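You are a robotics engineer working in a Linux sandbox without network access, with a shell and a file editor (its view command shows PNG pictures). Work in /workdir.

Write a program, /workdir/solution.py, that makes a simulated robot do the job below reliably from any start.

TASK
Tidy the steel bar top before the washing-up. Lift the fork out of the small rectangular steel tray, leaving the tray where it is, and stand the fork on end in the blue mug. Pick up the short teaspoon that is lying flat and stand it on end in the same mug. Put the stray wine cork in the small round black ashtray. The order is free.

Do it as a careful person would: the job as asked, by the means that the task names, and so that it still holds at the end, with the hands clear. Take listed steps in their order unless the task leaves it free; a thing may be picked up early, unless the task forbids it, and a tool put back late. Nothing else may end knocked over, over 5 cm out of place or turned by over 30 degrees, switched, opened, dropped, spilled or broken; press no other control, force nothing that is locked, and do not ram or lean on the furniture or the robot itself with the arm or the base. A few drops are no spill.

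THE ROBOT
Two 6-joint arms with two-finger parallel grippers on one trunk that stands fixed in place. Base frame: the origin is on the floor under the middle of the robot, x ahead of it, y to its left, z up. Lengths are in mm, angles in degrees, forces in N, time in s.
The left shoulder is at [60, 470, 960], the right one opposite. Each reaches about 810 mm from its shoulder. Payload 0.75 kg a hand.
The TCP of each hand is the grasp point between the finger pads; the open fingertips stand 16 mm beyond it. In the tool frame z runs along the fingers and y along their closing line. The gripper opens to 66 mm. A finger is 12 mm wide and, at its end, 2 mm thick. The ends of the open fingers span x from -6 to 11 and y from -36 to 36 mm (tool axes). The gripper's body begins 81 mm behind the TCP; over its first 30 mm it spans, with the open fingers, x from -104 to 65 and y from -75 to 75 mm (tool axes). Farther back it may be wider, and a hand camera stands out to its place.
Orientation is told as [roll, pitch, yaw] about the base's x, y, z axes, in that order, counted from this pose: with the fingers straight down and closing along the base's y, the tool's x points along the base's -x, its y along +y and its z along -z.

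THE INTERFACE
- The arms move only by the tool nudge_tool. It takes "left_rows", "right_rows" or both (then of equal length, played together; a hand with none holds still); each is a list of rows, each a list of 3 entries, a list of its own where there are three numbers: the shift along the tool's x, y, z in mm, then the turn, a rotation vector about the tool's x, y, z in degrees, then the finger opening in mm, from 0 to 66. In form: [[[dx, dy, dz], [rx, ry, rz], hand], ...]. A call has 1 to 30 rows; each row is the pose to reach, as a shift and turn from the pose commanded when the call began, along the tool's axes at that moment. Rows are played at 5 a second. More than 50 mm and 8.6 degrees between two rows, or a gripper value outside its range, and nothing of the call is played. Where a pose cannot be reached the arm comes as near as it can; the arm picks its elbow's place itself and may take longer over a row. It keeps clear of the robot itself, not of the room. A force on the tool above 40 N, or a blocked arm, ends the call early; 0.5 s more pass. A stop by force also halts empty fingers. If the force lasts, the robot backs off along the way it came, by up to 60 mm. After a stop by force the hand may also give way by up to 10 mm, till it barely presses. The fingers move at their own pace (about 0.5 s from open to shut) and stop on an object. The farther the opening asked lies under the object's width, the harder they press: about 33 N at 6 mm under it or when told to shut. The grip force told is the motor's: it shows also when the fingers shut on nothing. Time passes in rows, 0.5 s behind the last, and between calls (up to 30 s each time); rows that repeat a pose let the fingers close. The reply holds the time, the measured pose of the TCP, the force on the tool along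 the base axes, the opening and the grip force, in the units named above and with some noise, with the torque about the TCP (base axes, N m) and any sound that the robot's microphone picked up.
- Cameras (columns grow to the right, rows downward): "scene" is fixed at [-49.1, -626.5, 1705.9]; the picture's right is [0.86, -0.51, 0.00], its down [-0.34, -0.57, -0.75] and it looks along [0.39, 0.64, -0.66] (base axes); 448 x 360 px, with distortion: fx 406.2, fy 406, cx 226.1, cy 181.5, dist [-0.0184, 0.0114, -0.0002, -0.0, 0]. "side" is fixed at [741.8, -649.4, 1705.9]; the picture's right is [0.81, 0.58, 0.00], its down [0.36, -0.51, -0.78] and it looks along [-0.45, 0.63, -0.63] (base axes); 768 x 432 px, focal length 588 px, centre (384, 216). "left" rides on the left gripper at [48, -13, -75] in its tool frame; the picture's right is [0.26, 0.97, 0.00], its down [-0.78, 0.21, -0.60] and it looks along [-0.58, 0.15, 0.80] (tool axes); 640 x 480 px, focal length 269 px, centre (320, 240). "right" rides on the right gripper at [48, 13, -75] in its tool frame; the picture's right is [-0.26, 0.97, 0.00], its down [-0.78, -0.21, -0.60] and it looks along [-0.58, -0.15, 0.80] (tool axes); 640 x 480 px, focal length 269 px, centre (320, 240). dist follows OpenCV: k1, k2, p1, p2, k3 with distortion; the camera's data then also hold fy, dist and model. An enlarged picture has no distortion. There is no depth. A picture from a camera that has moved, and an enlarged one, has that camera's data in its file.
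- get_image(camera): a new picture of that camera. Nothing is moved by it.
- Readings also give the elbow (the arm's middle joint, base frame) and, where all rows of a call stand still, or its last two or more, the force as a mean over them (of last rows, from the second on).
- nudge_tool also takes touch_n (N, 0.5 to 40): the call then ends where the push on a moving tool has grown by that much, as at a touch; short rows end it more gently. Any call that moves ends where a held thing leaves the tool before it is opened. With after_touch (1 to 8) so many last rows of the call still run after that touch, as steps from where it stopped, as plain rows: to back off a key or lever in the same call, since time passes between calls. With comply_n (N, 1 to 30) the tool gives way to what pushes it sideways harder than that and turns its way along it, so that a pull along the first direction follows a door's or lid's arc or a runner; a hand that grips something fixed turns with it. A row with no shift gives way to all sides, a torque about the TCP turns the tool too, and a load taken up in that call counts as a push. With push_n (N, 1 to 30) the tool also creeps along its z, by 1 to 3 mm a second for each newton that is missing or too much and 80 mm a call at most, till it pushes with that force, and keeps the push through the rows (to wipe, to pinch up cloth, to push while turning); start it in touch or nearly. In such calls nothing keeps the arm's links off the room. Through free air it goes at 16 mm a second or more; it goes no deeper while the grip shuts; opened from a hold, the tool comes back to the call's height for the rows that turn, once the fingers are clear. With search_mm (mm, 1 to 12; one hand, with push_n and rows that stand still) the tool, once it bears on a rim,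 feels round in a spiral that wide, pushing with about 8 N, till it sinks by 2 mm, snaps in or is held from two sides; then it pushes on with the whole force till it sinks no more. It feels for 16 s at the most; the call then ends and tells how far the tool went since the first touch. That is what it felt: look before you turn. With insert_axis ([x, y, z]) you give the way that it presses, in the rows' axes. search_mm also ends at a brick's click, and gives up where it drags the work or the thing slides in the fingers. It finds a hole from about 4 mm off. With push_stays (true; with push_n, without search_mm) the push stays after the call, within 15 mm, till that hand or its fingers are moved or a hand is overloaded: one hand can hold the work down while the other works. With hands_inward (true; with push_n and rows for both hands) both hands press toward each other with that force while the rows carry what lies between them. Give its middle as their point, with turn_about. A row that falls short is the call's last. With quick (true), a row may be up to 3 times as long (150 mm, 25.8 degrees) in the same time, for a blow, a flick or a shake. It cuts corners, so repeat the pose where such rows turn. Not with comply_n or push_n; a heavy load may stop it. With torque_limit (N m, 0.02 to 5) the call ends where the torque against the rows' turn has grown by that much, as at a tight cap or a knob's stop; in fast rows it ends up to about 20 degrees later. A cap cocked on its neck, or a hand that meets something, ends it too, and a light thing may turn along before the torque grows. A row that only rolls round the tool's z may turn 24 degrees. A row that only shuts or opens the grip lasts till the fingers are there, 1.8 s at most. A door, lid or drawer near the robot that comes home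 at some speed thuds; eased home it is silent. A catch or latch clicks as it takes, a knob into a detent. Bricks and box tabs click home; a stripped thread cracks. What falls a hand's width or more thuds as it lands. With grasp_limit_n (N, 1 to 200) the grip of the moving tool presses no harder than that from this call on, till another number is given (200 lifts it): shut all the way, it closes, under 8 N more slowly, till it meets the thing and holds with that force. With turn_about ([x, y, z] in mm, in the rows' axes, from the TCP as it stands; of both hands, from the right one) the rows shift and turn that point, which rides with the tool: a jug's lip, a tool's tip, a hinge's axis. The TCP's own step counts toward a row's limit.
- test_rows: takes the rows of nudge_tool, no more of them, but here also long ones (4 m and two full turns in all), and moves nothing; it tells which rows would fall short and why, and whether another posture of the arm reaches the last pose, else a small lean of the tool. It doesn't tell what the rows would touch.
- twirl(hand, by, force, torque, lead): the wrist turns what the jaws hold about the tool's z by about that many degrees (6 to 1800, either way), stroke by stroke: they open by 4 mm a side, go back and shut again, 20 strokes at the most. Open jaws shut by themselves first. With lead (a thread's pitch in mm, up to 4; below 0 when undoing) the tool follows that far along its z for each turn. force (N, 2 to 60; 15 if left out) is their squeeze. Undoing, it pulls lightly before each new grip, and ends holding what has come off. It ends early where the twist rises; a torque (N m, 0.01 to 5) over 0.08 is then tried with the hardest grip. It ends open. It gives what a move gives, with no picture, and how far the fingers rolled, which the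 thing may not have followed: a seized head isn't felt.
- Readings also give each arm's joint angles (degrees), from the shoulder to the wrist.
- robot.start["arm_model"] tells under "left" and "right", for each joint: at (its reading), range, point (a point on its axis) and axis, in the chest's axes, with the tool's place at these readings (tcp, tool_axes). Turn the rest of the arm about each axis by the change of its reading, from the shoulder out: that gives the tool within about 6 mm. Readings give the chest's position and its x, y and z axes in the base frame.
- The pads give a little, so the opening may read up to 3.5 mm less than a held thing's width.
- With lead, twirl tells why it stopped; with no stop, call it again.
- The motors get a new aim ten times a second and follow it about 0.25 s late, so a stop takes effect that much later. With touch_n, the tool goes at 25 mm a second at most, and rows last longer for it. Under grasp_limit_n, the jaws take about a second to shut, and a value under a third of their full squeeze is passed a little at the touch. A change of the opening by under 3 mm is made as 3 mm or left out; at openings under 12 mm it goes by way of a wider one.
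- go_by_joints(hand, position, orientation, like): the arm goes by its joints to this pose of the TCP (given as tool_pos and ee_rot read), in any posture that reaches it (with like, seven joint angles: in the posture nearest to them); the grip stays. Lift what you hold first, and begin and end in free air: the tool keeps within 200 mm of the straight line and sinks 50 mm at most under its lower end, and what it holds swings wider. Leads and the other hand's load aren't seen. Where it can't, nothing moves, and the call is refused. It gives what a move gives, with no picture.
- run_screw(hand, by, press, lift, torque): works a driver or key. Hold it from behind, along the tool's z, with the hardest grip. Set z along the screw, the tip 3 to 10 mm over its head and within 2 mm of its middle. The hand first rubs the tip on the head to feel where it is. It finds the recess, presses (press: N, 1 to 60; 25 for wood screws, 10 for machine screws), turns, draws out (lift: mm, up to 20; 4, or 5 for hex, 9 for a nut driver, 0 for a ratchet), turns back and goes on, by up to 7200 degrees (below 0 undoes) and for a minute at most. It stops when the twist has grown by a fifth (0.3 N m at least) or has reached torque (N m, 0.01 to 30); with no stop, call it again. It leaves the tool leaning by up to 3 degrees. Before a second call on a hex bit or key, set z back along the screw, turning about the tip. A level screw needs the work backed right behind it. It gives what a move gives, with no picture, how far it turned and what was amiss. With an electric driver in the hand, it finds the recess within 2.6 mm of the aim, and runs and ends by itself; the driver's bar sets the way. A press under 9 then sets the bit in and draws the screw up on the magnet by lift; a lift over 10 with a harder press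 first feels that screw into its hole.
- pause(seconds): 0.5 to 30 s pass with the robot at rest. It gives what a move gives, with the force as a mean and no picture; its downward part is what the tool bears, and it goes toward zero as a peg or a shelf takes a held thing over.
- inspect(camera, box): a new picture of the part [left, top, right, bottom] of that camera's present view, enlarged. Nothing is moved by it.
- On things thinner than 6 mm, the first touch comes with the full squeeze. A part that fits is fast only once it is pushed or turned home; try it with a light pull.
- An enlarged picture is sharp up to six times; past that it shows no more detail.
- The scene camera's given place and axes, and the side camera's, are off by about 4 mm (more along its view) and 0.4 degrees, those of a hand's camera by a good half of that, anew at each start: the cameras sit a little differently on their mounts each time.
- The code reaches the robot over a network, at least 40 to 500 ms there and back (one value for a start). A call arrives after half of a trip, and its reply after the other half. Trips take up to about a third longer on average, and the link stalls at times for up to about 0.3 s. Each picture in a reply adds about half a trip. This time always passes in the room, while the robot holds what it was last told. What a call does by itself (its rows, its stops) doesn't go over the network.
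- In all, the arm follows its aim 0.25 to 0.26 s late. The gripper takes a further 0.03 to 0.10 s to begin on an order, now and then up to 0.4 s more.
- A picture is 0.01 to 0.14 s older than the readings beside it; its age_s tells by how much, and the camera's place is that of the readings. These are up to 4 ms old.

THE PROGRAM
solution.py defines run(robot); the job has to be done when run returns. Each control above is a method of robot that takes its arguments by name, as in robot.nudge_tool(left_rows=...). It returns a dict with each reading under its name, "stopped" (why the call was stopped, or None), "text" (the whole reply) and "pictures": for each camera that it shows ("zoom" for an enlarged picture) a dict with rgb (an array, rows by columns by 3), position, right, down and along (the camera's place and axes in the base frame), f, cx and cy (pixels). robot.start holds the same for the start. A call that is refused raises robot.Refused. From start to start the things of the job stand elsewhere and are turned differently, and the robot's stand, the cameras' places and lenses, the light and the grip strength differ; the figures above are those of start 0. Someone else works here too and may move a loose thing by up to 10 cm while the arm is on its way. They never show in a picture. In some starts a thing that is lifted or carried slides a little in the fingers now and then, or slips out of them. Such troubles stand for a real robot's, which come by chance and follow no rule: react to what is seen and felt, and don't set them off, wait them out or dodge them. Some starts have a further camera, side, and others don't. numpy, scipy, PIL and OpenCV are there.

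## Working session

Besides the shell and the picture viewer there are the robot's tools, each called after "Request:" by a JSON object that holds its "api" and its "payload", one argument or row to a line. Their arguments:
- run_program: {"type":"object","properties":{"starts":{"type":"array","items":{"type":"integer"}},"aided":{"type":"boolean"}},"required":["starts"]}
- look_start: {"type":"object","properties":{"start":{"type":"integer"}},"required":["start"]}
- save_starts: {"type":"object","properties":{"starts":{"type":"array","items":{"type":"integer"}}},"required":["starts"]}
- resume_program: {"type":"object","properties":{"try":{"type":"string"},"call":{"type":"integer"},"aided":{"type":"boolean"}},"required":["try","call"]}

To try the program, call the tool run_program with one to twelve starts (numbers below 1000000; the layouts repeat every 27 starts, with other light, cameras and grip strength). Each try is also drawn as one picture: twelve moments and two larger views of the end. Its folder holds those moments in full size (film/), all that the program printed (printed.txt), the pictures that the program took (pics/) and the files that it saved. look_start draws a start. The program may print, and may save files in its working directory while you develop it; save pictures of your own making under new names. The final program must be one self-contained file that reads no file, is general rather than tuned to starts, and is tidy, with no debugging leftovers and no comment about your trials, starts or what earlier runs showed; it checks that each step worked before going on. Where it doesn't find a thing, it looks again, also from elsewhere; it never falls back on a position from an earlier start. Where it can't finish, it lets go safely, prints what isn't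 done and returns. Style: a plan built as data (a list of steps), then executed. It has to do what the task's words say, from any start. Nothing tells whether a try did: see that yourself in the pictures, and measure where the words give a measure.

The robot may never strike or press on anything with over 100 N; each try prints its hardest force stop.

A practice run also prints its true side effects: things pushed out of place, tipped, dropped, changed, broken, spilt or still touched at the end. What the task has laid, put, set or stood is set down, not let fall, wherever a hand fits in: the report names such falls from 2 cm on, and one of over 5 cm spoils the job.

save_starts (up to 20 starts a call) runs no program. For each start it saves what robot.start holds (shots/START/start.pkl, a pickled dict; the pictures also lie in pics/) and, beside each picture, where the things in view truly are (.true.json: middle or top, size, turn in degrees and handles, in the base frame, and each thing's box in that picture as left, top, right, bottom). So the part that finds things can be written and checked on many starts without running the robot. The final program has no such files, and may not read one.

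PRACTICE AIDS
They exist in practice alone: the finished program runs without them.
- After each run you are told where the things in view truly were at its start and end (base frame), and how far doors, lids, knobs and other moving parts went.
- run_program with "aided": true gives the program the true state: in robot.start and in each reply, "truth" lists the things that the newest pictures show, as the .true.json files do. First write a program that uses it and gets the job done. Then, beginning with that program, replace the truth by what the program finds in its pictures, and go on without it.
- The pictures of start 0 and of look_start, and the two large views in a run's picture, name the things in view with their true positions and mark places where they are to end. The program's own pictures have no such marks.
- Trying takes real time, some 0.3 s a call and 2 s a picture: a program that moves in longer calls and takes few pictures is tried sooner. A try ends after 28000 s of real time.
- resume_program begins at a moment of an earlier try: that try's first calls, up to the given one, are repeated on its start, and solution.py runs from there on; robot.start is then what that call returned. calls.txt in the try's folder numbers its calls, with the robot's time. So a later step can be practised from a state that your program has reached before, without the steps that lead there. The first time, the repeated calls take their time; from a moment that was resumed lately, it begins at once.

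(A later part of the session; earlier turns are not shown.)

Request:
{"api": "run_program", "payload": {
  "starts": [89,90,91,92,93,94,95,96,97,98,99,100]
}}

```text
start 89: the program ran to its end; ended at 449 s after 227 calls; force stops 0; side effects: none; picture: runs/026_start89/film.png
truly, at the start (base frame, mm): fork middle [420.0, -130.0, 935.0], turned 178.0 degrees; mug middle [642.0, 37.0, 968.0], turned -53.0 degrees; teaspoon middle [346.0, 55.0, 927.0], turned 177.0 degrees; wine cork middle [393.0, 114.0, 931.0], turned 150.0 degrees; ashtray middle [443.0, 206.0, 934.0], turned 71.0 degrees; cherry beer tap middle [470.0, 325.0, 1275.0], turned to -0.0 degrees (shut 0.0, open 50.0); sink spout middle [602.0, -502.0, 1035.0], turned to -26.0 degrees (shut -42.0, open 42.0); dark beer tap middle [470.0, 435.0, 1275.0], turned to 0.0 degrees (shut 0.0, open 50.0); sleeve of plastic cups middle [525.0, 350.0, 1020.0], turned 0.0 degrees; sausage tray middle [420.0, -130.0, 932.0], turned 145.0 degrees; hot tap middle [679.0, -481.0, 967.0], turned to 0.0 degrees (shut 0.0, open 180.0); table bin middle [615.0, 205.0, 1005.0], turned 0.0 degrees; cold tap middle [679.0, -607.0, 967.0], turned to -0.0 degrees (shut 0.0, open 180.0)
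truly, at the end (base frame, mm): fork middle [658.0, 57.0, 1008.0], turned -175.0 degrees; mug middle [643.0, 37.0, 968.0], turned -52.0 degrees; teaspoon middle [658.0, 49.0, 992.0], turned 162.0 degrees; wine cork middle [444.0, 206.0, 939.0], turned 134.0 degrees; ashtray middle [443.0, 206.0, 934.0], turned 71.0 degrees; dark beer tap middle [470.0, 435.0, 1275.0], turned to 0.0 degrees (shut 0.0, open 50.0); cherry beer tap middle [470.0, 325.0, 1275.0], turned to -0.0 degrees (shut 0.0, open 50.0); sleeve of plastic cups middle [525.0, 350.0, 1020.0], turned 0.0 degrees; spray bottle trigger middle [625.0, 413.0, 1113.0], turned to -0.0 degrees (shut 0.0, open 20.0); sink spout middle [602.0, -502.0, 1035.0], turned to -26.0 degrees (shut -42.0, open 42.0); spray bottle middle [635.0, 385.0, 1039.0], turned -70.0 degrees
truly, parts that move: cherry beer tap turns from 0 (shut) to 50 (open) degrees: -0 at the start, -0 to -0 on the way, -0 at the end; sink spout turns from -42 (shut) to 42 (open) degrees: -26 at the start, -26 to -26 on the way, -26 at the end; dark beer tap turns from 0 (shut) to 50 (open) degrees: 0 at the start, 0 to 0 on the way, 0 at the end; hot tap turns from 0 (shut) to 180 (open) degrees: 0 at the start, 0 to 0 on the way, 0 at the end; cold tap turns from 0 (shut) to 180 (open) degrees: -0 at the start, -0 to -0 on the way, -0 at the end; spray bottle trigger turns from 0 (shut) to 20 (open) degrees: -0 at the start, -0 to -0 on the way, -0 at the end
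Setback: the cork is not seen under the hand
Setback: the left arm stopped: stopped in row 6 (left hand): the held thing left the tool; the commanded pose is now the measured one

start 90: the program ran to its end; ended at 234 s after 142 calls; force stops 0; side effects: none; picture: runs/026_start90/film.png
truly, at the start (base frame, mm): fork middle [470.0, -280.0, 935.0], turned 178.0 degrees; mug middle [704.0, -138.0, 968.0], turned -51.0 degrees; teaspoon middle [404.0, -117.0, 927.0], turned 8.0 degrees; wine cork middle [427.0, 17.0, 931.0], turned 163.0 degrees; ashtray middle [367.0, 194.0, 934.0], turned 96.0 degrees; white beer tap middle [520.0, 485.0, 1275.0], turned to -0.0 degrees (shut 0.0, open 50.0); amber beer tap middle [520.0, 640.0, 1275.0], turned to 0.0 degrees (shut 0.0, open 50.0); dark beer tap middle [520.0, 285.0, 1275.0], turned to 0.0 degrees (shut 0.0, open 50.0); sausage tray middle [470.0, -280.0, 932.0], turned 145.0 degrees; cherry beer tap middle [520.0, 175.0, 1275.0], turned to -0.0 degrees (shut 0.0, open 50.0); blonde beer tap middle [520.0, 790.0, 1275.0], turned to -0.0 degrees (shut 0.0, open 50.0); sleeve of plastic cups middle [575.0, 200.0, 1020.0], turned 0.0 degrees
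truly, at the end (base frame, mm): fork middle [712.0, -118.0, 1011.0], turned -155.0 degrees; mug middle [704.0, -138.0, 968.0], turned -51.0 degrees; teaspoon middle [715.0, -116.0, 991.0], turned -147.0 degrees; wine cork middle [366.0, 198.0, 939.0], turned -90.0 degrees; ashtray middle [363.0, 194.0, 934.0], turned 96.0 degrees; white beer tap middle [520.0, 485.0, 1275.0], turned to -0.0 degrees (shut 0.0, open 50.0); amber beer tap middle [520.0, 640.0, 1275.0], turned to 0.0 degrees (shut 0.0, open 50.0); dark beer tap middle [520.0, 285.0, 1275.0], turned to 0.0 degrees (shut 0.0, open 50.0); sausage tray middle [471.0, -277.0, 932.0], turned 146.0 degrees; cherry beer tap middle [520.0, 175.0, 1275.0], turned to -0.0 degrees (shut 0.0, open 50.0); blonde beer tap middle [520.0, 790.0, 1275.0], turned to -0.0 degrees (shut 0.0, open 50.0); sleeve of plastic cups middle [575.0, 200.0, 1020.0], turned 0.0 degrees; sink spout middle [652.0, -652.0, 1035.0], turned to -26.0 degrees (shut -42.0, open 42.0)
truly, parts that move: white beer tap turns from 0 (shut) to 50 (open) degrees: -0 at the start, -0 to -0 on the way, -0 at the end; amber beer tap turns from 0 (shut) to 50 (open) degrees: 0 at the start, 0 to 0 on the way, 0 at the end; dark beer tap turns from 0 (shut) to 50 (open) degrees: 0 at the start, 0 to 0 on the way, 0 at the end; cherry beer tap turns from 0 (shut) to 50 (open) degrees: -0 at the start, -0 to -0 on the way, -0 at the end; blonde beer tap turns from 0 (shut) to 50 (open) degrees: -0 at the start, -0 to -0 on the way, -0 at the end; sink spout turns from -42 (shut) to 42 (open) degrees: -26 at the start, -26 to -26 on the way, -26 at the end

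start 91: the program ran to its end; ended at 514 s after 232 calls; force stops 0; side effects: none; picture: runs/026_start91/film.png
truly, at the start (base frame, mm): fork middle [470.0, -180.0, 935.0], turned 178.0 degrees; mug middle [587.0, -10.0, 968.0], turned 0.0 degrees; teaspoon middle [425.0, -3.0, 927.0], turned 166.0 degrees; wine cork middle [364.0, 140.0, 931.0], turned -104.0 degrees; ashtray middle [486.0, 199.0, 934.0], turned 70.0 degrees; cherry beer tap middle [520.0, 275.0, 1275.0], turned to -0.0 degrees (shut 0.0, open 50.0); dark beer tap middle [520.0, 385.0, 1275.0], turned to 0.0 degrees (shut 0.0, open 50.0); sink spout middle [652.0, -552.0, 1035.0], turned to -26.0 degrees (shut -42.0, open 42.0); sleeve of plastic cups middle [575.0, 300.0, 1020.0], turned 0.0 degrees; sausage tray middle [470.0, -180.0, 932.0], turned 145.0 degrees
truly, at the end (base frame, mm): fork middle [484.0, -176.0, 935.0], turned 177.0 degrees; mug middle [587.0, -10.0, 968.0], turned 0.0 degrees; teaspoon middle [550.0, -14.0, 987.0], turned -16.0 degrees; wine cork middle [480.0, 203.0, 939.0], turned -73.0 degrees; ashtray middle [482.0, 198.0, 934.0], turned 70.0 degrees; dark beer tap middle [520.0, 385.0, 1275.0], turned to 0.0 degrees (shut 0.0, open 50.0); white beer tap middle [520.0, 585.0, 1275.0], turned to -0.0 degrees (shut 0.0, open 50.0); cherry beer tap middle [520.0, 275.0, 1275.0], turned to -0.0 degrees (shut 0.0, open 50.0); sleeve of plastic cups middle [575.0, 300.0, 1020.0], turned 0.0 degrees; sink spout middle [652.0, -552.0, 1035.0], turned to -26.0 degrees (shut -42.0, open 42.0); sausage tray middle [472.0, -174.0, 932.0], turned 146.0 degrees
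truly, parts that move: cherry beer tap turns from 0 (shut) to 50 (open) degrees: -0 at the start, -0 to -0 on the way, -0 at the end; dark beer tap turns from 0 (shut) to 50 (open) degrees: 0 at the start, 0 to 0 on the way, 0 at the end; sink spout turns from -42 (shut) to 42 (open) degrees: -26 at the start, -26 to -26 on the way, -26 at the end; white beer tap turns from 0 (shut) to 50 (open) degrees: -0 at the start, -0 to -0 on the way, -0 at the end; spray bottle trigger turns from 0 (shut) to 20 (open) degrees: -0 at the start, -0 to -0 on the way, -0 at the end; hot tap turns from 0 (shut) to 180 (open) degrees: 0 at the start, 0 to 0 on the way, 0 at the end
Setback: the fork has caught on something
Setback: the fork has caught on something
Setback: the right arm has no free way
Setback: the right arm has no free way
Setback: the right arm has no free way
Setback: the right arm has no free way
Setback: the right arm has no free way
Setback: the right arm has no free way
Setback: the right arm has no free way
Setback: the right arm has no free way
Setback: the right arm has no free way
Not done: put the fork in the mug

start 92: the program ran to its end; ended at 510 s after 275 calls; force stops 0; side effects: none; picture: runs/026_start92/film.png
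truly, at the start (base frame, mm): fork middle [420.0, -230.0, 935.0], turned 178.0 degrees; mug middle [618.0, -62.0, 968.0], turned 113.0 degrees; teaspoon middle [370.0, -70.0, 927.0], turned -180.0 degrees; wine cork middle [424.0, 192.0, 931.0], turned -16.0 degrees; ashtray middle [386.0, 4.0, 934.0], turned -78.0 degrees; white beer tap middle [470.0, 535.0, 1275.0], turned to -0.0 degrees (shut 0.0, open 50.0); dark beer tap middle [470.0, 335.0, 1275.0], turned to 0.0 degrees (shut 0.0, open 50.0); amber beer tap middle [470.0, 690.0, 1275.0], turned to 0.0 degrees (shut 0.0, open 50.0); cherry beer tap middle [470.0, 225.0, 1275.0], turned to -0.0 degrees (shut 0.0, open 50.0); sleeve of plastic cups middle [525.0, 250.0, 1020.0], turned 0.0 degrees; sink spout middle [602.0, -602.0, 1035.0], turned to -26.0 degrees (shut -42.0, open 42.0); sausage tray middle [420.0, -230.0, 932.0], turned 145.0 degrees; spray bottle trigger middle [625.0, 313.0, 1113.0], turned to -0.0 degrees (shut 0.0, open 20.0); spray bottle middle [635.0, 285.0, 1039.0], turned -70.0 degrees; blonde beer tap middle [470.0, 840.0, 1275.0], turned to -0.0 degrees (shut 0.0, open 50.0); hot tap middle [679.0, -581.0, 967.0], turned to 0.0 degrees (shut 0.0, open 180.0)
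truly, at the end (base frame, mm): fork middle [651.0, -73.0, 1009.0], turned -177.0 degrees; mug middle [618.0, -62.0, 968.0], turned 113.0 degrees; teaspoon middle [646.0, -68.0, 989.0], turned -93.0 degrees; wine cork middle [394.0, 13.0, 939.0], turned -48.0 degrees; ashtray middle [388.0, 8.0, 934.0], turned -81.0 degrees; white beer tap middle [470.0, 535.0, 1275.0], turned to -0.0 degrees (shut 0.0, open 50.0); dark beer tap middle [470.0, 335.0, 1275.0], turned to 0.0 degrees (shut 0.0, open 50.0); amber beer tap middle [470.0, 690.0, 1275.0], turned to 0.0 degrees (shut 0.0, open 50.0); cherry beer tap middle [470.0, 225.0, 1275.0], turned to -0.0 degrees (shut 0.0, open 50.0); sleeve of plastic cups middle [525.0, 250.0, 1020.0], turned 0.0 degrees; sink spout middle [602.0, -602.0, 1035.0], turned to -26.0 degrees (shut -42.0, open 42.0); sausage tray middle [420.0, -226.0, 932.0], turned 146.0 degrees; blonde beer tap middle [470.0, 840.0, 1275.0], turned to -0.0 degrees (shut 0.0, open 50.0); spray bottle middle [635.0, 285.0, 1039.0], turned -70.0 degrees
truly, parts that move: white beer tap turns from 0 (shut) to 50 (open) degrees: -0 at the start, -0 to -0 on the way, -0 at the end; dark beer tap turns from 0 (shut) to 50 (open) degrees: 0 at the start, 0 to 0 on the way, 0 at the end; amber beer tap turns from 0 (shut) to 50 (open) degrees: 0 at the start, 0 to 0 on the way, 0 at the end; cherry beer tap turns from 0 (shut) to 50 (open) degrees: -0 at the start, -0 to -0 on the way, -0 at the end; sink spout turns from -42 (shut) to 42 (open) degrees: -26 at the start, -26 to -26 on the way, -26 at the end; spray bottle trigger turns from 0 (shut) to 20 (open) degrees: -0 at the start, -0 to -0 on the way, -0 at the end; blonde beer tap turns from 0 (shut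) to 50 (open) degrees: -0 at the start, -0 to -0 on the way, -0 at the end; hot tap turns from 0 (shut) to 180 (open) degrees: 0 at the start, 0 to 0 on the way, 0 at the end
Setback: the right arm stopped: stopped in row 7 (right hand): the held thing left the tool; the commanded pose is now the measured one
Setback: the right arm stopped: stopped in row 9 (right hand): the held thing left the tool; the commanded pose is now the measured one
Setback: the right arm stopped: stopped in row 7 (right hand): the held thing left the tool; the commanded pose is now the measured one

start 93: the program ran to its end; ended at 279 s after 151 calls; force stops 0; side effects: none; picture: runs/026_start93/film.png
truly, at the start (base frame, mm): fork middle [420.0, -230.0, 935.0], turned 178.0 degrees; mug middle [610.0, -134.0, 968.0], turned -84.0 degrees; teaspoon middle [390.0, -25.0, 927.0], turned -163.0 degrees; wine cork middle [330.0, 75.0, 931.0], turned 83.0 degrees; ashtray middle [417.0, 235.0, 934.0], turned 73.0 degrees; white beer tap middle [470.0, 535.0, 1275.0], turned to -0.0 degrees (shut 0.0, open 50.0); dark beer tap middle [470.0, 335.0, 1275.0], turned to 0.0 degrees (shut 0.0, open 50.0); amber beer tap middle [470.0, 690.0, 1275.0], turned to 0.0 degrees (shut 0.0, open 50.0); cherry beer tap middle [470.0, 225.0, 1275.0], turned to -0.0 degrees (shut 0.0, open 50.0); sleeve of plastic cups middle [525.0, 250.0, 1020.0], turned 0.0 degrees; sink spout middle [602.0, -602.0, 1035.0], turned to -26.0 degrees (shut -42.0, open 42.0); sausage tray middle [420.0, -230.0, 932.0], turned 145.0 degrees; spray bottle trigger middle [625.0, 313.0, 1113.0], turned to -0.0 degrees (shut 0.0, open 20.0); spray bottle middle [635.0, 285.0, 1039.0], turned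 -70.0 degrees; blonde beer tap middle [470.0, 840.0, 1275.0], turned to -0.0 degrees (shut 0.0, open 50.0); hot tap middle [679.0, -581.0, 967.0], turned to 0.0 degrees (shut 0.0, open 180.0)
truly, at the end (base frame, mm): fork middle [633.0, -113.0, 1008.0], turned -175.0 degrees; mug middle [610.0, -134.0, 968.0], turned -84.0 degrees; teaspoon middle [634.0, -118.0, 992.0], turned 165.0 degrees; wine cork middle [417.0, 236.0, 939.0], turned -122.0 degrees; ashtray middle [418.0, 234.0, 934.0], turned 72.0 degrees; white beer tap middle [470.0, 535.0, 1275.0], turned to -0.0 degrees (shut 0.0, open 50.0); dark beer tap middle [470.0, 335.0, 1275.0], turned to 0.0 degrees (shut 0.0, open 50.0); amber beer tap middle [470.0, 690.0, 1275.0], turned to 0.0 degrees (shut 0.0, open 50.0); cherry beer tap middle [470.0, 225.0, 1275.0], turned to -0.0 degrees (shut 0.0, open 50.0); sleeve of plastic cups middle [525.0, 250.0, 1020.0], turned 0.0 degrees; sink spout middle [602.0, -602.0, 1035.0], turned to -26.0 degrees (shut -42.0, open 42.0); sausage tray middle [419.0, -232.0, 932.0], turned 144.0 degrees; spray bottle trigger middle [625.0, 313.0, 1113.0], turned to -0.0 degrees (shut 0.0, open 20.0); blonde beer tap middle [470.0, 840.0, 1275.0], turned to -0.0 degrees (shut 0.0, open 50.0); spray bottle middle [635.0, 285.0, 1039.0], turned -70.0 degrees
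truly, parts that move: white beer tap turns from 0 (shut) to 50 (open) degrees: -0 at the start, -0 to -0 on the way, -0 at the end; dark beer tap turns from 0 (shut) to 50 (open) degrees: 0 at the start, 0 to 0 on the way, 0 at the end; amber beer tap turns from 0 (shut) to 50 (open) degrees: 0 at the start, 0 to 0 on the way, 0 at the end; cherry beer tap turns from 0 (shut) to 50 (open) degrees: -0 at the start, -0 to -0 on the way, -0 at the end; sink spout turns from -42 (shut) to 42 (open) degrees: -26 at the start, -26 to -26 on the way, -26 at the end; spray bottle trigger turns from 0 (shut) to 20 (open) degrees: -0 at the start, -0 to -0 on the way, -0 at the end; blonde beer tap turns from 0 (shut) to 50 (open) degrees: -0 at the start, -0 to -0 on the way, -0 at the end; hot tap turns from 0 (shut) to 180 (open) degrees: 0 at the start, 0 to 0 on the way, 0 at the end

start 94: the program ran to its end; ended at 239 s after 150 calls; force stops 0; side effects: none; picture: runs/026_start94/film.png
truly, at the start (base frame, mm): fork middle [420.0, -230.0, 935.0], turned 178.0 degrees; mug middle [537.0, -60.0, 968.0], turned 0.0 degrees; teaspoon middle [353.0, -53.0, 927.0], turned -172.0 degrees; wine cork middle [429.0, 131.0, 931.0], turned -176.0 degrees; ashtray middle [320.0, 177.0, 934.0], turned -56.0 degrees; white beer tap middle [470.0, 535.0, 1275.0], turned to -0.0 degrees (shut 0.0, open 50.0); dark beer tap middle [470.0, 335.0, 1275.0], turned to 0.0 degrees (shut 0.0, open 50.0); cherry beer tap middle [470.0, 225.0, 1275.0], turned to -0.0 degrees (shut 0.0, open 50.0); sleeve of plastic cups middle [525.0, 250.0, 1020.0], turned 0.0 degrees; sink spout middle [602.0, -602.0, 1035.0], turned to -26.0 degrees (shut -42.0, open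 42.0); sausage tray middle [420.0, -230.0, 932.0], turned 145.0 degrees; spray bottle trigger middle [625.0, 313.0, 1113.0], turned to -0.0 degrees (shut 0.0, open 20.0); spray bottle middle [635.0, 285.0, 1039.0], turned -70.0 degrees; hot tap middle [679.0, -581.0, 967.0], turned to 0.0 degrees (shut 0.0, open 180.0)
truly, at the end (base frame, mm): fork middle [527.0, -34.0, 1008.0], turned -113.0 degrees; mug middle [537.0, -60.0, 968.0], turned 0.0 degrees; teaspoon middle [544.0, -72.0, 993.0], turned -179.0 degrees; wine cork middle [321.0, 180.0, 939.0], turned 176.0 degrees; ashtray middle [321.0, 181.0, 934.0], turned -56.0 degrees; white beer tap middle [470.0, 535.0, 1275.0], turned to -0.0 degrees (shut 0.0, open 50.0); dark beer tap middle [470.0, 335.0, 1275.0], turned to 0.0 degrees (shut 0.0, open 50.0); cherry beer tap middle [470.0, 225.0, 1275.0], turned to -0.0 degrees (shut 0.0, open 50.0); sleeve of plastic cups middle [525.0, 250.0, 1020.0], turned 0.0 degrees; sink spout middle [602.0, -602.0, 1035.0], turned to -26.0 degrees (shut -42.0, open 42.0); spray bottle trigger middle [625.0, 313.0, 1113.0], turned to -0.0 degrees (shut 0.0, open 20.0); sausage tray middle [420.0, -230.0, 932.0], turned 145.0 degrees; spray bottle middle [635.0, 285.0, 1039.0], turned -70.0 degrees
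truly, parts that move: white beer tap turns from 0 (shut) to 50 (open) degrees: -0 at the start, -0 to -0 on the way, -0 at the end; dark beer tap turns from 0 (shut) to 50 (open) degrees: 0 at the start, 0 to 0 on the way, 0 at the end; cherry beer tap turns from 0 (shut) to 50 (open) degrees: -0 at the start, -0 to -0 on the way, -0 at the end; sink spout turns from -42 (shut) to 42 (open) degrees: -26 at the start, -26 to -26 on the way, -26 at the end; spray bottle trigger turns from 0 (shut) to 20 (open) degrees: -0 at the start, -0 to -0 on the way, -0 at the end; hot tap turns from 0 (shut) to 180 (open) degrees: 0 at the start, 0 to 0 on the way, 0 at the end

start 95: the program ran to its end; ended at 302 s after 180 calls; force stops 0; side effects: none; picture: runs/026_start95/film.png
truly, at the start (base frame, mm): fork middle [470.0, -280.0, 935.0], turned 178.0 degrees; mug middle [696.0, -177.0, 968.0], turned -94.0 degrees; teaspoon middle [481.0, -93.0, 927.0], turned 164.0 degrees; wine cork middle [394.0, 32.0, 931.0], turned -110.0 degrees; ashtray middle [417.0, 152.0, 934.0], turned 39.0 degrees; white beer tap middle [520.0, 485.0, 1275.0], turned to -0.0 degrees (shut 0.0, open 50.0); dark beer tap middle [520.0, 285.0, 1275.0], turned to 0.0 degrees (shut 0.0, open 50.0); cherry beer tap middle [520.0, 175.0, 1275.0], turned to -0.0 degrees (shut 0.0, open 50.0); sausage tray middle [470.0, -280.0, 932.0], turned 145.0 degrees; sleeve of plastic cups middle [575.0, 200.0, 1020.0], turned 0.0 degrees
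truly, at the end (base frame, mm): fork middle [717.0, -158.0, 1011.0], turned -175.0 degrees; mug middle [696.0, -177.0, 968.0], turned -94.0 degrees; teaspoon middle [721.0, -159.0, 991.0], turned -171.0 degrees; wine cork middle [411.0, 152.0, 939.0], turned -62.0 degrees; ashtray middle [414.0, 149.0, 934.0], turned 39.0 degrees; white beer tap middle [520.0, 485.0, 1275.0], turned to -0.0 degrees (shut 0.0, open 50.0); dark beer tap middle [520.0, 285.0, 1275.0], turned to 0.0 degrees (shut 0.0, open 50.0); sausage tray middle [471.0, -275.0, 932.0], turned 146.0 degrees; cherry beer tap middle [520.0, 175.0, 1275.0], turned to -0.0 degrees (shut 0.0, open 50.0); sleeve of plastic cups middle [575.0, 200.0, 1020.0], turned 0.0 degrees; sink spout middle [652.0, -652.0, 1035.0], turned to -26.0 degrees (shut -42.0, open 42.0)
truly, parts that move: white beer tap turns from 0 (shut) to 50 (open) degrees: -0 at the start, -0 to -0 on the way, -0 at the end; dark beer tap turns from 0 (shut) to 50 (open) degrees: 0 at the start, 0 to 0 on the way, 0 at the end; cherry beer tap turns from 0 (shut) to 50 (open) degrees: -0 at the start, -0 to -0 on the way, -0 at the end; spray bottle trigger turns from 0 (shut) to 20 (open) degrees: -0 at the start, -0 to -0 on the way, -0 at the end; sink spout turns from -42 (shut) to 42 (open) degrees: -26 at the start, -26 to -26 on the way, -26 at the end; hot tap turns from 0 (shut) to 180 (open) degrees: 0 at the start, 0 to 0 on the way, 0 at the end

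start 96: the program ran to its end; ended at 253 s after 158 calls; force stops 0; side effects: none; picture: runs/026_start96/film.png
truly, at the start (base frame, mm): fork middle [420.0, -230.0, 935.0], turned 178.0 degrees; mug middle [537.0, -60.0, 968.0], turned 0.0 degrees; teaspoon middle [396.0, -35.0, 927.0], turned -14.0 degrees; wine cork middle [405.0, 73.0, 931.0], turned -97.0 degrees; ashtray middle [388.0, 203.0, 934.0], turned -154.0 degrees; dark beer tap middle [470.0, 335.0, 1275.0], turned to 0.0 degrees (shut 0.0, open 50.0); cherry beer tap middle [470.0, 225.0, 1275.0], turned to -0.0 degrees (shut 0.0, open 50.0); sleeve of plastic cups middle [525.0, 250.0, 1020.0], turned 0.0 degrees; sink spout middle [602.0, -602.0, 1035.0], turned to -26.0 degrees (shut -42.0, open 42.0); sausage tray middle [420.0, -230.0, 932.0], turned 145.0 degrees; spray bottle trigger middle [625.0, 313.0, 1113.0], turned to -0.0 degrees (shut 0.0, open 20.0); spray bottle middle [635.0, 285.0, 1039.0], turned -70.0 degrees; hot tap middle [679.0, -581.0, 967.0], turned to 0.0 degrees (shut 0.0, open 180.0)
truly, at the end (base frame, mm): fork middle [527.0, -35.0, 1007.0], turned -111.0 degrees; mug middle [537.0, -60.0, 968.0], turned 0.0 degrees; teaspoon middle [546.0, -59.0, 993.0], turned -179.0 degrees; wine cork middle [384.0, 206.0, 939.0], turned -117.0 degrees; ashtray middle [384.0, 205.0, 934.0], turned -154.0 degrees; dark beer tap middle [470.0, 335.0, 1275.0], turned to 0.0 degrees (shut 0.0, open 50.0); cherry beer tap middle [470.0, 225.0, 1275.0], turned to -0.0 degrees (shut 0.0, open 50.0); sleeve of plastic cups middle [525.0, 250.0, 1020.0], turned 0.0 degrees; sink spout middle [602.0, -602.0, 1035.0], turned to -26.0 degrees (shut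 -42.0, open 42.0); sausage tray middle [421.0, -230.0, 932.0], turned 145.0 degrees; spray bottle middle [635.0, 285.0, 1039.0], turned -70.0 degrees; hot tap middle [679.0, -581.0, 967.0], turned to 0.0 degrees (shut 0.0, open 180.0)
truly, parts that move: dark beer tap turns from 0 (shut) to 50 (open) degrees: 0 at the start, 0 to 0 on the way, 0 at the end; cherry beer tap turns from 0 (shut) to 50 (open) degrees: -0 at the start, -0 to -0 on the way, -0 at the end; sink spout turns from -42 (shut) to 42 (open) degrees: -26 at the start, -26 to -26 on the way, -26 at the end; spray bottle trigger turns from 0 (shut) to 20 (open) degrees: -0 at the start, -0 to -0 on the way, -0 at the end; hot tap turns from 0 (shut) to 180 (open) degrees: 0 at the start, 0 to 0 on the way, 0 at the end; white beer tap turns from 0 (shut) to 50 (open) degrees: -0 at the start, -0 to -0 on the way, -0 at the end

start 97: the program ran to its end; ended at 267 s after 156 calls; force stops 0; side effects: none; picture: runs/026_start97/film.png
truly, at the start (base frame, mm): fork middle [420.0, -230.0, 935.0], turned 178.0 degrees; mug middle [628.0, -55.0, 968.0], turned -161.0 degrees; teaspoon middle [370.0, -70.0, 927.0], turned -180.0 degrees; wine cork middle [336.0, -16.0, 931.0], turned 50.0 degrees; ashtray middle [425.0, 140.0, 934.0], turned 43.0 degrees; white beer tap middle [470.0, 535.0, 1275.0], turned to -0.0 degrees (shut 0.0, open 50.0); dark beer tap middle [470.0, 335.0, 1275.0], turned to 0.0 degrees (shut 0.0, open 50.0); amber beer tap middle [470.0, 690.0, 1275.0], turned to 0.0 degrees (shut 0.0, open 50.0); cherry beer tap middle [470.0, 225.0, 1275.0], turned to -0.0 degrees (shut 0.0, open 50.0); sleeve of plastic cups middle [525.0, 250.0, 1020.0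], turned 0.0 degrees; sink spout middle [602.0, -602.0, 1035.0], turned to -26.0 degrees (shut -42.0, open 42.0); sausage tray middle [420.0, -230.0, 932.0], turned 145.0 degrees; spray bottle trigger middle [625.0, 313.0, 1113.0], turned to -0.0 degrees (shut 0.0, open 20.0); spray bottle middle [635.0, 285.0, 1039.0], turned -70.0 degrees; hot tap middle [679.0, -581.0, 967.0], turned to 0.0 degrees (shut 0.0, open 180.0)
truly, at the end (base frame, mm): fork middle [656.0, -26.0, 1008.0], turned -124.0 degrees; mug middle [628.0, -55.0, 968.0], turned -161.0 degrees; teaspoon middle [663.0, -31.0, 993.0], turned -140.0 degrees; wine cork middle [422.0, 141.0, 939.0], turned 76.0 degrees; ashtray middle [424.0, 140.0, 934.0], turned 43.0 degrees; white beer tap middle [470.0, 535.0, 1275.0], turned to -0.0 degrees (shut 0.0, open 50.0); dark beer tap middle [470.0, 335.0, 1275.0], turned to 0.0 degrees (shut 0.0, open 50.0); amber beer tap middle [470.0, 690.0, 1275.0], turned to 0.0 degrees (shut 0.0, open 50.0); cherry beer tap middle [470.0, 225.0, 1275.0], turned to -0.0 degrees (shut 0.0, open 50.0); sleeve of plastic cups middle [525.0, 250.0, 1020.0], turned 0.0 degrees; sink spout middle [602.0, -602.0, 1035.0], turned to -26.0 degrees (shut -42.0, open 42.0); sausage tray middle [421.0, -224.0, 932.0], turned 146.0 degrees; spray bottle middle [635.0, 285.0, 1039.0], turned -70.0 degrees
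truly, parts that move: white beer tap turns from 0 (shut) to 50 (open) degrees: -0 at the start, -0 to -0 on the way, -0 at the end; dark beer tap turns from 0 (shut) to 50 (open) degrees: 0 at the start, 0 to 0 on the way, 0 at the end; amber beer tap turns from 0 (shut) to 50 (open) degrees: 0 at the start, 0 to 0 on the way, 0 at the end; cherry beer tap turns from 0 (shut) to 50 (open) degrees: -0 at the start, -0 to -0 on the way, -0 at the end; sink spout turns from -42 (shut) to 42 (open) degrees: -26 at the start, -26 to -26 on the way, -26 at the end; spray bottle trigger turns from 0 (shut) to 20 (open) degrees: -0 at the start, -0 to -0 on the way, -0 at the end; hot tap turns from 0 (shut) to 180 (open) degrees: 0 at the start, 0 to 0 on the way, 0 at the end

start 98: the program ran to its end; ended at 377 s after 187 calls; force stops 0; side effects: none; picture: runs/026_start98/film.png
truly, at the start (base frame, mm): fork middle [420.0, -230.0, 935.0], turned 178.0 degrees; mug middle [630.0, -66.0, 968.0], turned 12.0 degrees; teaspoon middle [407.0, -24.0, 927.0], turned -54.0 degrees; wine cork middle [407.0, 166.0, 931.0], turned -91.0 degrees; ashtray middle [315.0, 171.0, 934.0], turned 96.0 degrees; cherry beer tap middle [470.0, 225.0, 1275.0], turned to -0.0 degrees (shut 0.0, open 50.0); dark beer tap middle [470.0, 335.0, 1275.0], turned to 0.0 degrees (shut 0.0, open 50.0); sleeve of plastic cups middle [525.0, 250.0, 1020.0], turned 0.0 degrees; sink spout middle [602.0, -602.0, 1035.0], turned to -26.0 degrees (shut -42.0, open 42.0); sausage tray middle [420.0, -230.0, 932.0], turned 145.0 degrees; spray bottle trigger middle [625.0, 313.0, 1113.0], turned to -0.0 degrees (shut 0.0, open 20.0); table bin middle [615.0, 105.0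, 1005.0], turned 0.0 degrees; hot tap middle [679.0, -581.0, 967.0], turned to 0.0 degrees (shut 0.0, open 180.0)
truly, at the end (base frame, mm): fork middle [627.0, -48.0, 1007.0], turned -128.0 degrees; mug middle [630.0, -66.0, 968.0], turned 12.0 degrees; teaspoon middle [632.0, -52.0, 992.0], turned -160.0 degrees; wine cork middle [313.0, 172.0, 939.0], turned -91.0 degrees; ashtray middle [312.0, 171.0, 934.0], turned 96.0 degrees; white beer tap middle [470.0, 535.0, 1275.0], turned to -0.0 degrees (shut 0.0, open 50.0); dark beer tap middle [470.0, 335.0, 1275.0], turned to 0.0 degrees (shut 0.0, open 50.0); cherry beer tap middle [470.0, 225.0, 1275.0], turned to -0.0 degrees (shut 0.0, open 50.0); sleeve of plastic cups middle [525.0, 250.0, 1020.0], turned 0.0 degrees; sink spout middle [602.0, -602.0, 1035.0], turned to -26.0 degrees (shut -42.0, open 42.0); sausage tray middle [420.0, -230.0, 932.0], turned 145.0 degrees; spray bottle trigger middle [625.0, 313.0, 1113.0], turned to -0.0 degrees (shut 0.0, open 20.0); spray bottle middle [635.0, 285.0, 1039.0], turned -70.0 degrees
truly, parts that move: cherry beer tap turns from 0 (shut) to 50 (open) degrees: -0 at the start, -0 to -0 on the way, -0 at the end; dark beer tap turns from 0 (shut) to 50 (open) degrees: 0 at the start, 0 to 0 on the way, 0 at the end; sink spout turns from -42 (shut) to 42 (open) degrees: -26 at the start, -26 to -26 on the way, -26 at the end; spray bottle trigger turns from 0 (shut) to 20 (open) degrees: -0 at the start, -0 to -0 on the way, -0 at the end; hot tap turns from 0 (shut) to 180 (open) degrees: 0 at the start, 0 to 0 on the way, 0 at the end; white beer tap turns from 0 (shut) to 50 (open) degrees: -0 at the start, -0 to -0 on the way, -0 at the end; amber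 beer tap turns from 0 (shut) to 50 (open) degrees: 0 at the start, 0 to 0 on the way, 0 at the end; bucket handle turns from 0 (shut) to 240 (open) degrees: -0 at the start, -0 to -0 on the way, -0 at the end

start 99: the program ran to its end; ended at 228 s after 156 calls; force stops 0; side effects: none; picture: runs/026_start99/film.png
truly, at the start (base frame, mm): fork middle [470.0, -280.0, 935.0], turned 178.0 degrees; mug middle [672.0, -147.0, 968.0], turned -55.0 degrees; teaspoon middle [384.0, -106.0, 928.0], turned 170.0 degrees; wine cork middle [427.0, 66.0, 931.0], turned -93.0 degrees; ashtray middle [391.0, 215.0, 934.0], turned -76.0 degrees; white beer tap middle [520.0, 485.0, 1275.0], turned to -0.0 degrees (shut 0.0, open 50.0); amber beer tap middle [520.0, 640.0, 1275.0], turned to 0.0 degrees (shut 0.0, open 50.0); dark beer tap middle [520.0, 285.0, 1275.0], turned to 0.0 degrees (shut 0.0, open 50.0); sausage tray middle [470.0, -280.0, 932.0], turned 145.0 degrees; cherry beer tap middle [520.0, 175.0, 1275.0], turned to -0.0 degrees (shut 0.0, open 50.0); blonde beer tap middle [520.0, 790.0, 1275.0], turned to -0.0 degrees (shut 0.0, open 50.0); sleeve of plastic cups middle [575.0, 200.0, 1020.0], turned 0.0 degrees; sink spout middle [652.0, -652.0, 1035.0], turned to -26.0 degrees (shut -42.0, open 42.0); spray bottle trigger middle [675.0, 263.0, 1113.0], turned to -0.0 degrees (shut 0.0, open 20.0)
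truly, at the end (base frame, mm): fork middle [688.0, -127.0, 1008.0], turned -171.0 degrees; mug middle [672.0, -147.0, 968.0], turned -55.0 degrees; teaspoon middle [689.0, -136.0, 993.0], turned 169.0 degrees; wine cork middle [392.0, 215.0, 939.0], turned -168.0 degrees; ashtray middle [390.0, 216.0, 934.0], turned -76.0 degrees; white beer tap middle [520.0, 485.0, 1275.0], turned to -0.0 degrees (shut 0.0, open 50.0); amber beer tap middle [520.0, 640.0, 1275.0], turned to 0.0 degrees (shut 0.0, open 50.0); dark beer tap middle [520.0, 285.0, 1275.0], turned to 0.0 degrees (shut 0.0, open 50.0); sausage tray middle [471.0, -276.0, 932.0], turned 145.0 degrees; cherry beer tap middle [520.0, 175.0, 1275.0], turned to -0.0 degrees (shut 0.0, open 50.0); blonde beer tap middle [520.0, 790.0, 1275.0], turned to -0.0 degrees (shut 0.0, open 50.0); sleeve of plastic cups middle [575.0, 200.0, 1020.0], turned 0.0 degrees; sink spout middle [652.0, -652.0, 1035.0], turned to -26.0 degrees (shut -42.0, open 42.0); spray bottle trigger middle [675.0, 263.0, 1113.0], turned to -0.0 degrees (shut 0.0, open 20.0)
truly, parts that move: white beer tap turns from 0 (shut) to 50 (open) degrees: -0 at the start, -0 to -0 on the way, -0 at the end; amber beer tap turns from 0 (shut) to 50 (open) degrees: 0 at the start, 0 to 0 on the way, 0 at the end; dark beer tap turns from 0 (shut) to 50 (open) degrees: 0 at the start, 0 to 0 on the way, 0 at the end; cherry beer tap turns from 0 (shut) to 50 (open) degrees: -0 at the start, -0 to -0 on the way, -0 at the end; blonde beer tap turns from 0 (shut) to 50 (open) degrees: -0 at the start, -0 to -0 on the way, -0 at the end; sink spout turns from -42 (shut) to 42 (open) degrees: -26 at the start, -26 to -26 on the way, -26 at the end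; spray bottle trigger turns from 0 (shut) to 20 (open) degrees: -0 at the start, -0 to -0 on the way, -0 at the end; hot tap turns from 0 (shut) to 180 (open) degrees: 0 at the start, 0 to 0 on the way, 0 at the end

start 100: the program ran to its end; ended at 263 s after 155 calls; force stops 0; side effects: none; picture: runs/026_start100/film.png
truly, at the start (base frame, mm): fork middle [470.0, -130.0, 935.0], turned 178.0 degrees; mug middle [587.0, 40.0, 968.0], turned 0.0 degrees; teaspoon middle [436.0, 44.0, 927.0], turned 12.0 degrees; wine cork middle [438.0, 170.0, 931.0], turned 21.0 degrees; ashtray middle [442.0, 262.0, 934.0], turned 147.0 degrees; cherry beer tap middle [520.0, 325.0, 1275.0], turned to -0.0 degrees (shut 0.0, open 50.0); dark beer tap middle [520.0, 435.0, 1275.0], turned to 0.0 degrees (shut 0.0, open 50.0); sleeve of plastic cups middle [575.0, 350.0, 1020.0], turned 0.0 degrees; sink spout middle [652.0, -502.0, 1035.0], turned to -26.0 degrees (shut -42.0, open 42.0); table bin middle [665.0, 205.0, 1005.0], turned 0.0 degrees; sausage tray middle [470.0, -130.0, 932.0], turned 145.0 degrees; spray bottle trigger middle [675.0, 413.0, 1113.0], turned to -0.0 degrees (shut 0.0, open 20.0)
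truly, at the end (base frame, mm): fork middle [592.0, 53.0, 1007.0], turned -148.0 degrees; mug middle [587.0, 40.0, 968.0], turned 0.0 degrees; teaspoon middle [596.0, 24.0, 995.0], turned 175.0 degrees; wine cork middle [441.0, 260.0, 939.0], turned 21.0 degrees; ashtray middle [440.0, 266.0, 934.0], turned 147.0 degrees; dark beer tap middle [520.0, 435.0, 1275.0], turned to 0.0 degrees (shut 0.0, open 50.0); cherry beer tap middle [520.0, 325.0, 1275.0], turned to -0.0 degrees (shut 0.0, open 50.0); white beer tap middle [520.0, 635.0, 1275.0], turned to -0.0 degrees (shut 0.0, open 50.0); sleeve of plastic cups middle [575.0, 350.0, 1020.0], turned 0.0 degrees; sink spout middle [652.0, -502.0, 1035.0], turned to -26.0 degrees (shut -42.0, open 42.0); spray bottle trigger middle [675.0, 413.0, 1113.0], turned to -0.0 degrees (shut 0.0, open 20.0); amber beer tap middle [520.0, 790.0, 1275.0], turned to 0.0 degrees (shut 0.0, open 50.0); spray bottle middle [685.0, 385.0, 1039.0], turned -70.0 degrees
truly, parts that move: cherry beer tap turns from 0 (shut) to 50 (open) degrees: -0 at the start, -0 to -0 on the way, -0 at the end; dark beer tap turns from 0 (shut) to 50 (open) degrees: 0 at the start, 0 to 0 on the way, 0 at the end; sink spout turns from -42 (shut) to 42 (open) degrees: -26 at the start, -26 to -26 on the way, -26 at the end; spray bottle trigger turns from 0 (shut) to 20 (open) degrees: -0 at the start, -0 to -0 on the way, -0 at the end; white beer tap turns from 0 (shut) to 50 (open) degrees: -0 at the start, -0 to -0 on the way, -0 at the end; amber beer tap turns from 0 (shut) to 50 (open) degrees: 0 at the start, 0 to 0 on the way, 0 at the end; hot tap turns from 0 (shut) to 180 (open) degrees: 0 at the start, 0 to 0 on the way, 0 at the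 end
```

```bash
cd /workdir && cp solution.py final_v5.py && cp -r src src_v6 && ls runs/026_start91 && cat runs/026_start91/printed.txt && cat runs/026_start91/calls.txt | cut -c1-200 | tail -120
```

```text
calls.txt
film
film.png
pics
printed.txt
solution.py
Setback: the fork has caught on something
Setback: the fork has caught on something
Setback: the right arm has no free way
Setback: the right arm has no free way
Setback: the right arm has no free way
Setback: the right arm has no free way
Setback: the right arm has no free way
Setback: the right arm has no free way
Setback: the right arm has no free way
Setback: the right arm has no free way
Setback: the right arm has no free way
Not done: put the fork in the mug
113 227.8 s get_image
114 228.5 s inspect
115 229.0 s inspect
116 232.7 s nudge_tool
117 235.1 s nudge_tool
118 236.4 s nudge_tool
119 237.6 s nudge_tool
120 238.9 s nudge_tool
121 240.3 s nudge_tool
122 241.6 s nudge_tool
123 241.9 s get_image
124 242.6 s inspect
125 243.2 s inspect
126 246.4 s nudge_tool
127 248.5 s nudge_tool
128 250.7 s nudge_tool
129 256.9 s nudge_tool
130 257.3 s get_image
131 258.2 s inspect
132 258.8 s inspect
133 265.7 s nudge_tool
134 271.5 s nudge_tool
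135 272.0 s get_image
136 273.0 s inspect
137 273.5 s inspect
138 278.4 s nudge_tool
139 278.7 s get_image
140 279.9 s inspect
141 280.4 s inspect
142 287.6 s nudge_tool
143 292.5 s nudge_tool
144 296.9 s nudge_tool
145 297.3 s get_image
146 300.4 s nudge_tool
147 300.7 s get_image
148 305.9 s nudge_tool
149 310.1 s nudge_tool
150 310.4 s get_image
151 314.1 s nudge_tool
152 314.6 s get_image
153 320.2 s nudge_tool
154 320.6 s inspect
155 321.5 s inspect
156 322.4 s inspect
157 323.4 s inspect
158 338.6 s nudge_tool
159 342.6 s nudge_tool
160 342.9 s get_image
161 344.0 s inspect
162 344.5 s inspect
163 348.0 s nudge_tool
164 348.4 s get_image
165 349.3 s inspect
166 349.8 s inspect
167 352.3 s nudge_tool
168 354.4 s nudge_tool
169 355.7 s nudge_tool
170 357.0 s nudge_tool
171 358.3 s nudge_tool
172 359.5 s nudge_tool
173 361.4 s nudge_tool
174 363.8 s nudge_tool
175 373.2 s nudge_tool
176 373.6 s get_image
177 374.6 s inspect
178 375.1 s inspect
179 378.6 s nudge_tool
180 381.1 s nudge_tool
181 382.4 s nudge_tool
182 385.6 s nudge_tool
183 393.0 s nudge_tool
184 393.4 s get_image
185 394.2 s inspect
186 394.7 s inspect
187 398.1 s nudge_tool
188 400.6 s nudge_tool
189 401.9 s nudge_tool
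190 404.9 s nudge_tool
191 413.1 s nudge_tool
192 415.1 s nudge_tool
193 417.1 s nudge_tool
194 418.3 s nudge_tool
195 419.6 s nudge_tool
196 420.9 s nudge_tool
197 422.1 s nudge_tool
198 423.4 s nudge_tool
199 424.7 s nudge_tool
200 426.6 s nudge_tool
201 428.6 s nudge_tool
202 431.0 s nudge_tool
203 434.6 s nudge_tool
204 435.0 s get_image
205 436.0 s inspect
206 436.6 s inspect
207 440.8 s nudge_tool
208 441.2 s get_image
209 442.1 s inspect
210 442.6 s inspect
211 444.9 s nudge_tool
212 447.0 s nudge_tool
213 448.3 s nudge_tool
214 449.6 s nudge_tool
215 450.9 s nudge_tool
216 452.2 s nudge_tool
217 453.4 s nudge_tool
218 455.3 s nudge_tool
219 457.8 s nudge_tool
220 489.9 s nudge_tool
221 491.9 s nudge_tool
222 493.2 s nudge_tool
223 494.5 s nudge_tool
224 495.8 s nudge_tool
225 497.0 s nudge_tool
226 498.4 s nudge_tool
227 499.7 s nudge_tool
228 501.6 s nudge_tool
229 503.8 s nudge_tool
230 506.1 s nudge_tool
231 510.2 s nudge_tool
232 514.3 s nudge_tool
```

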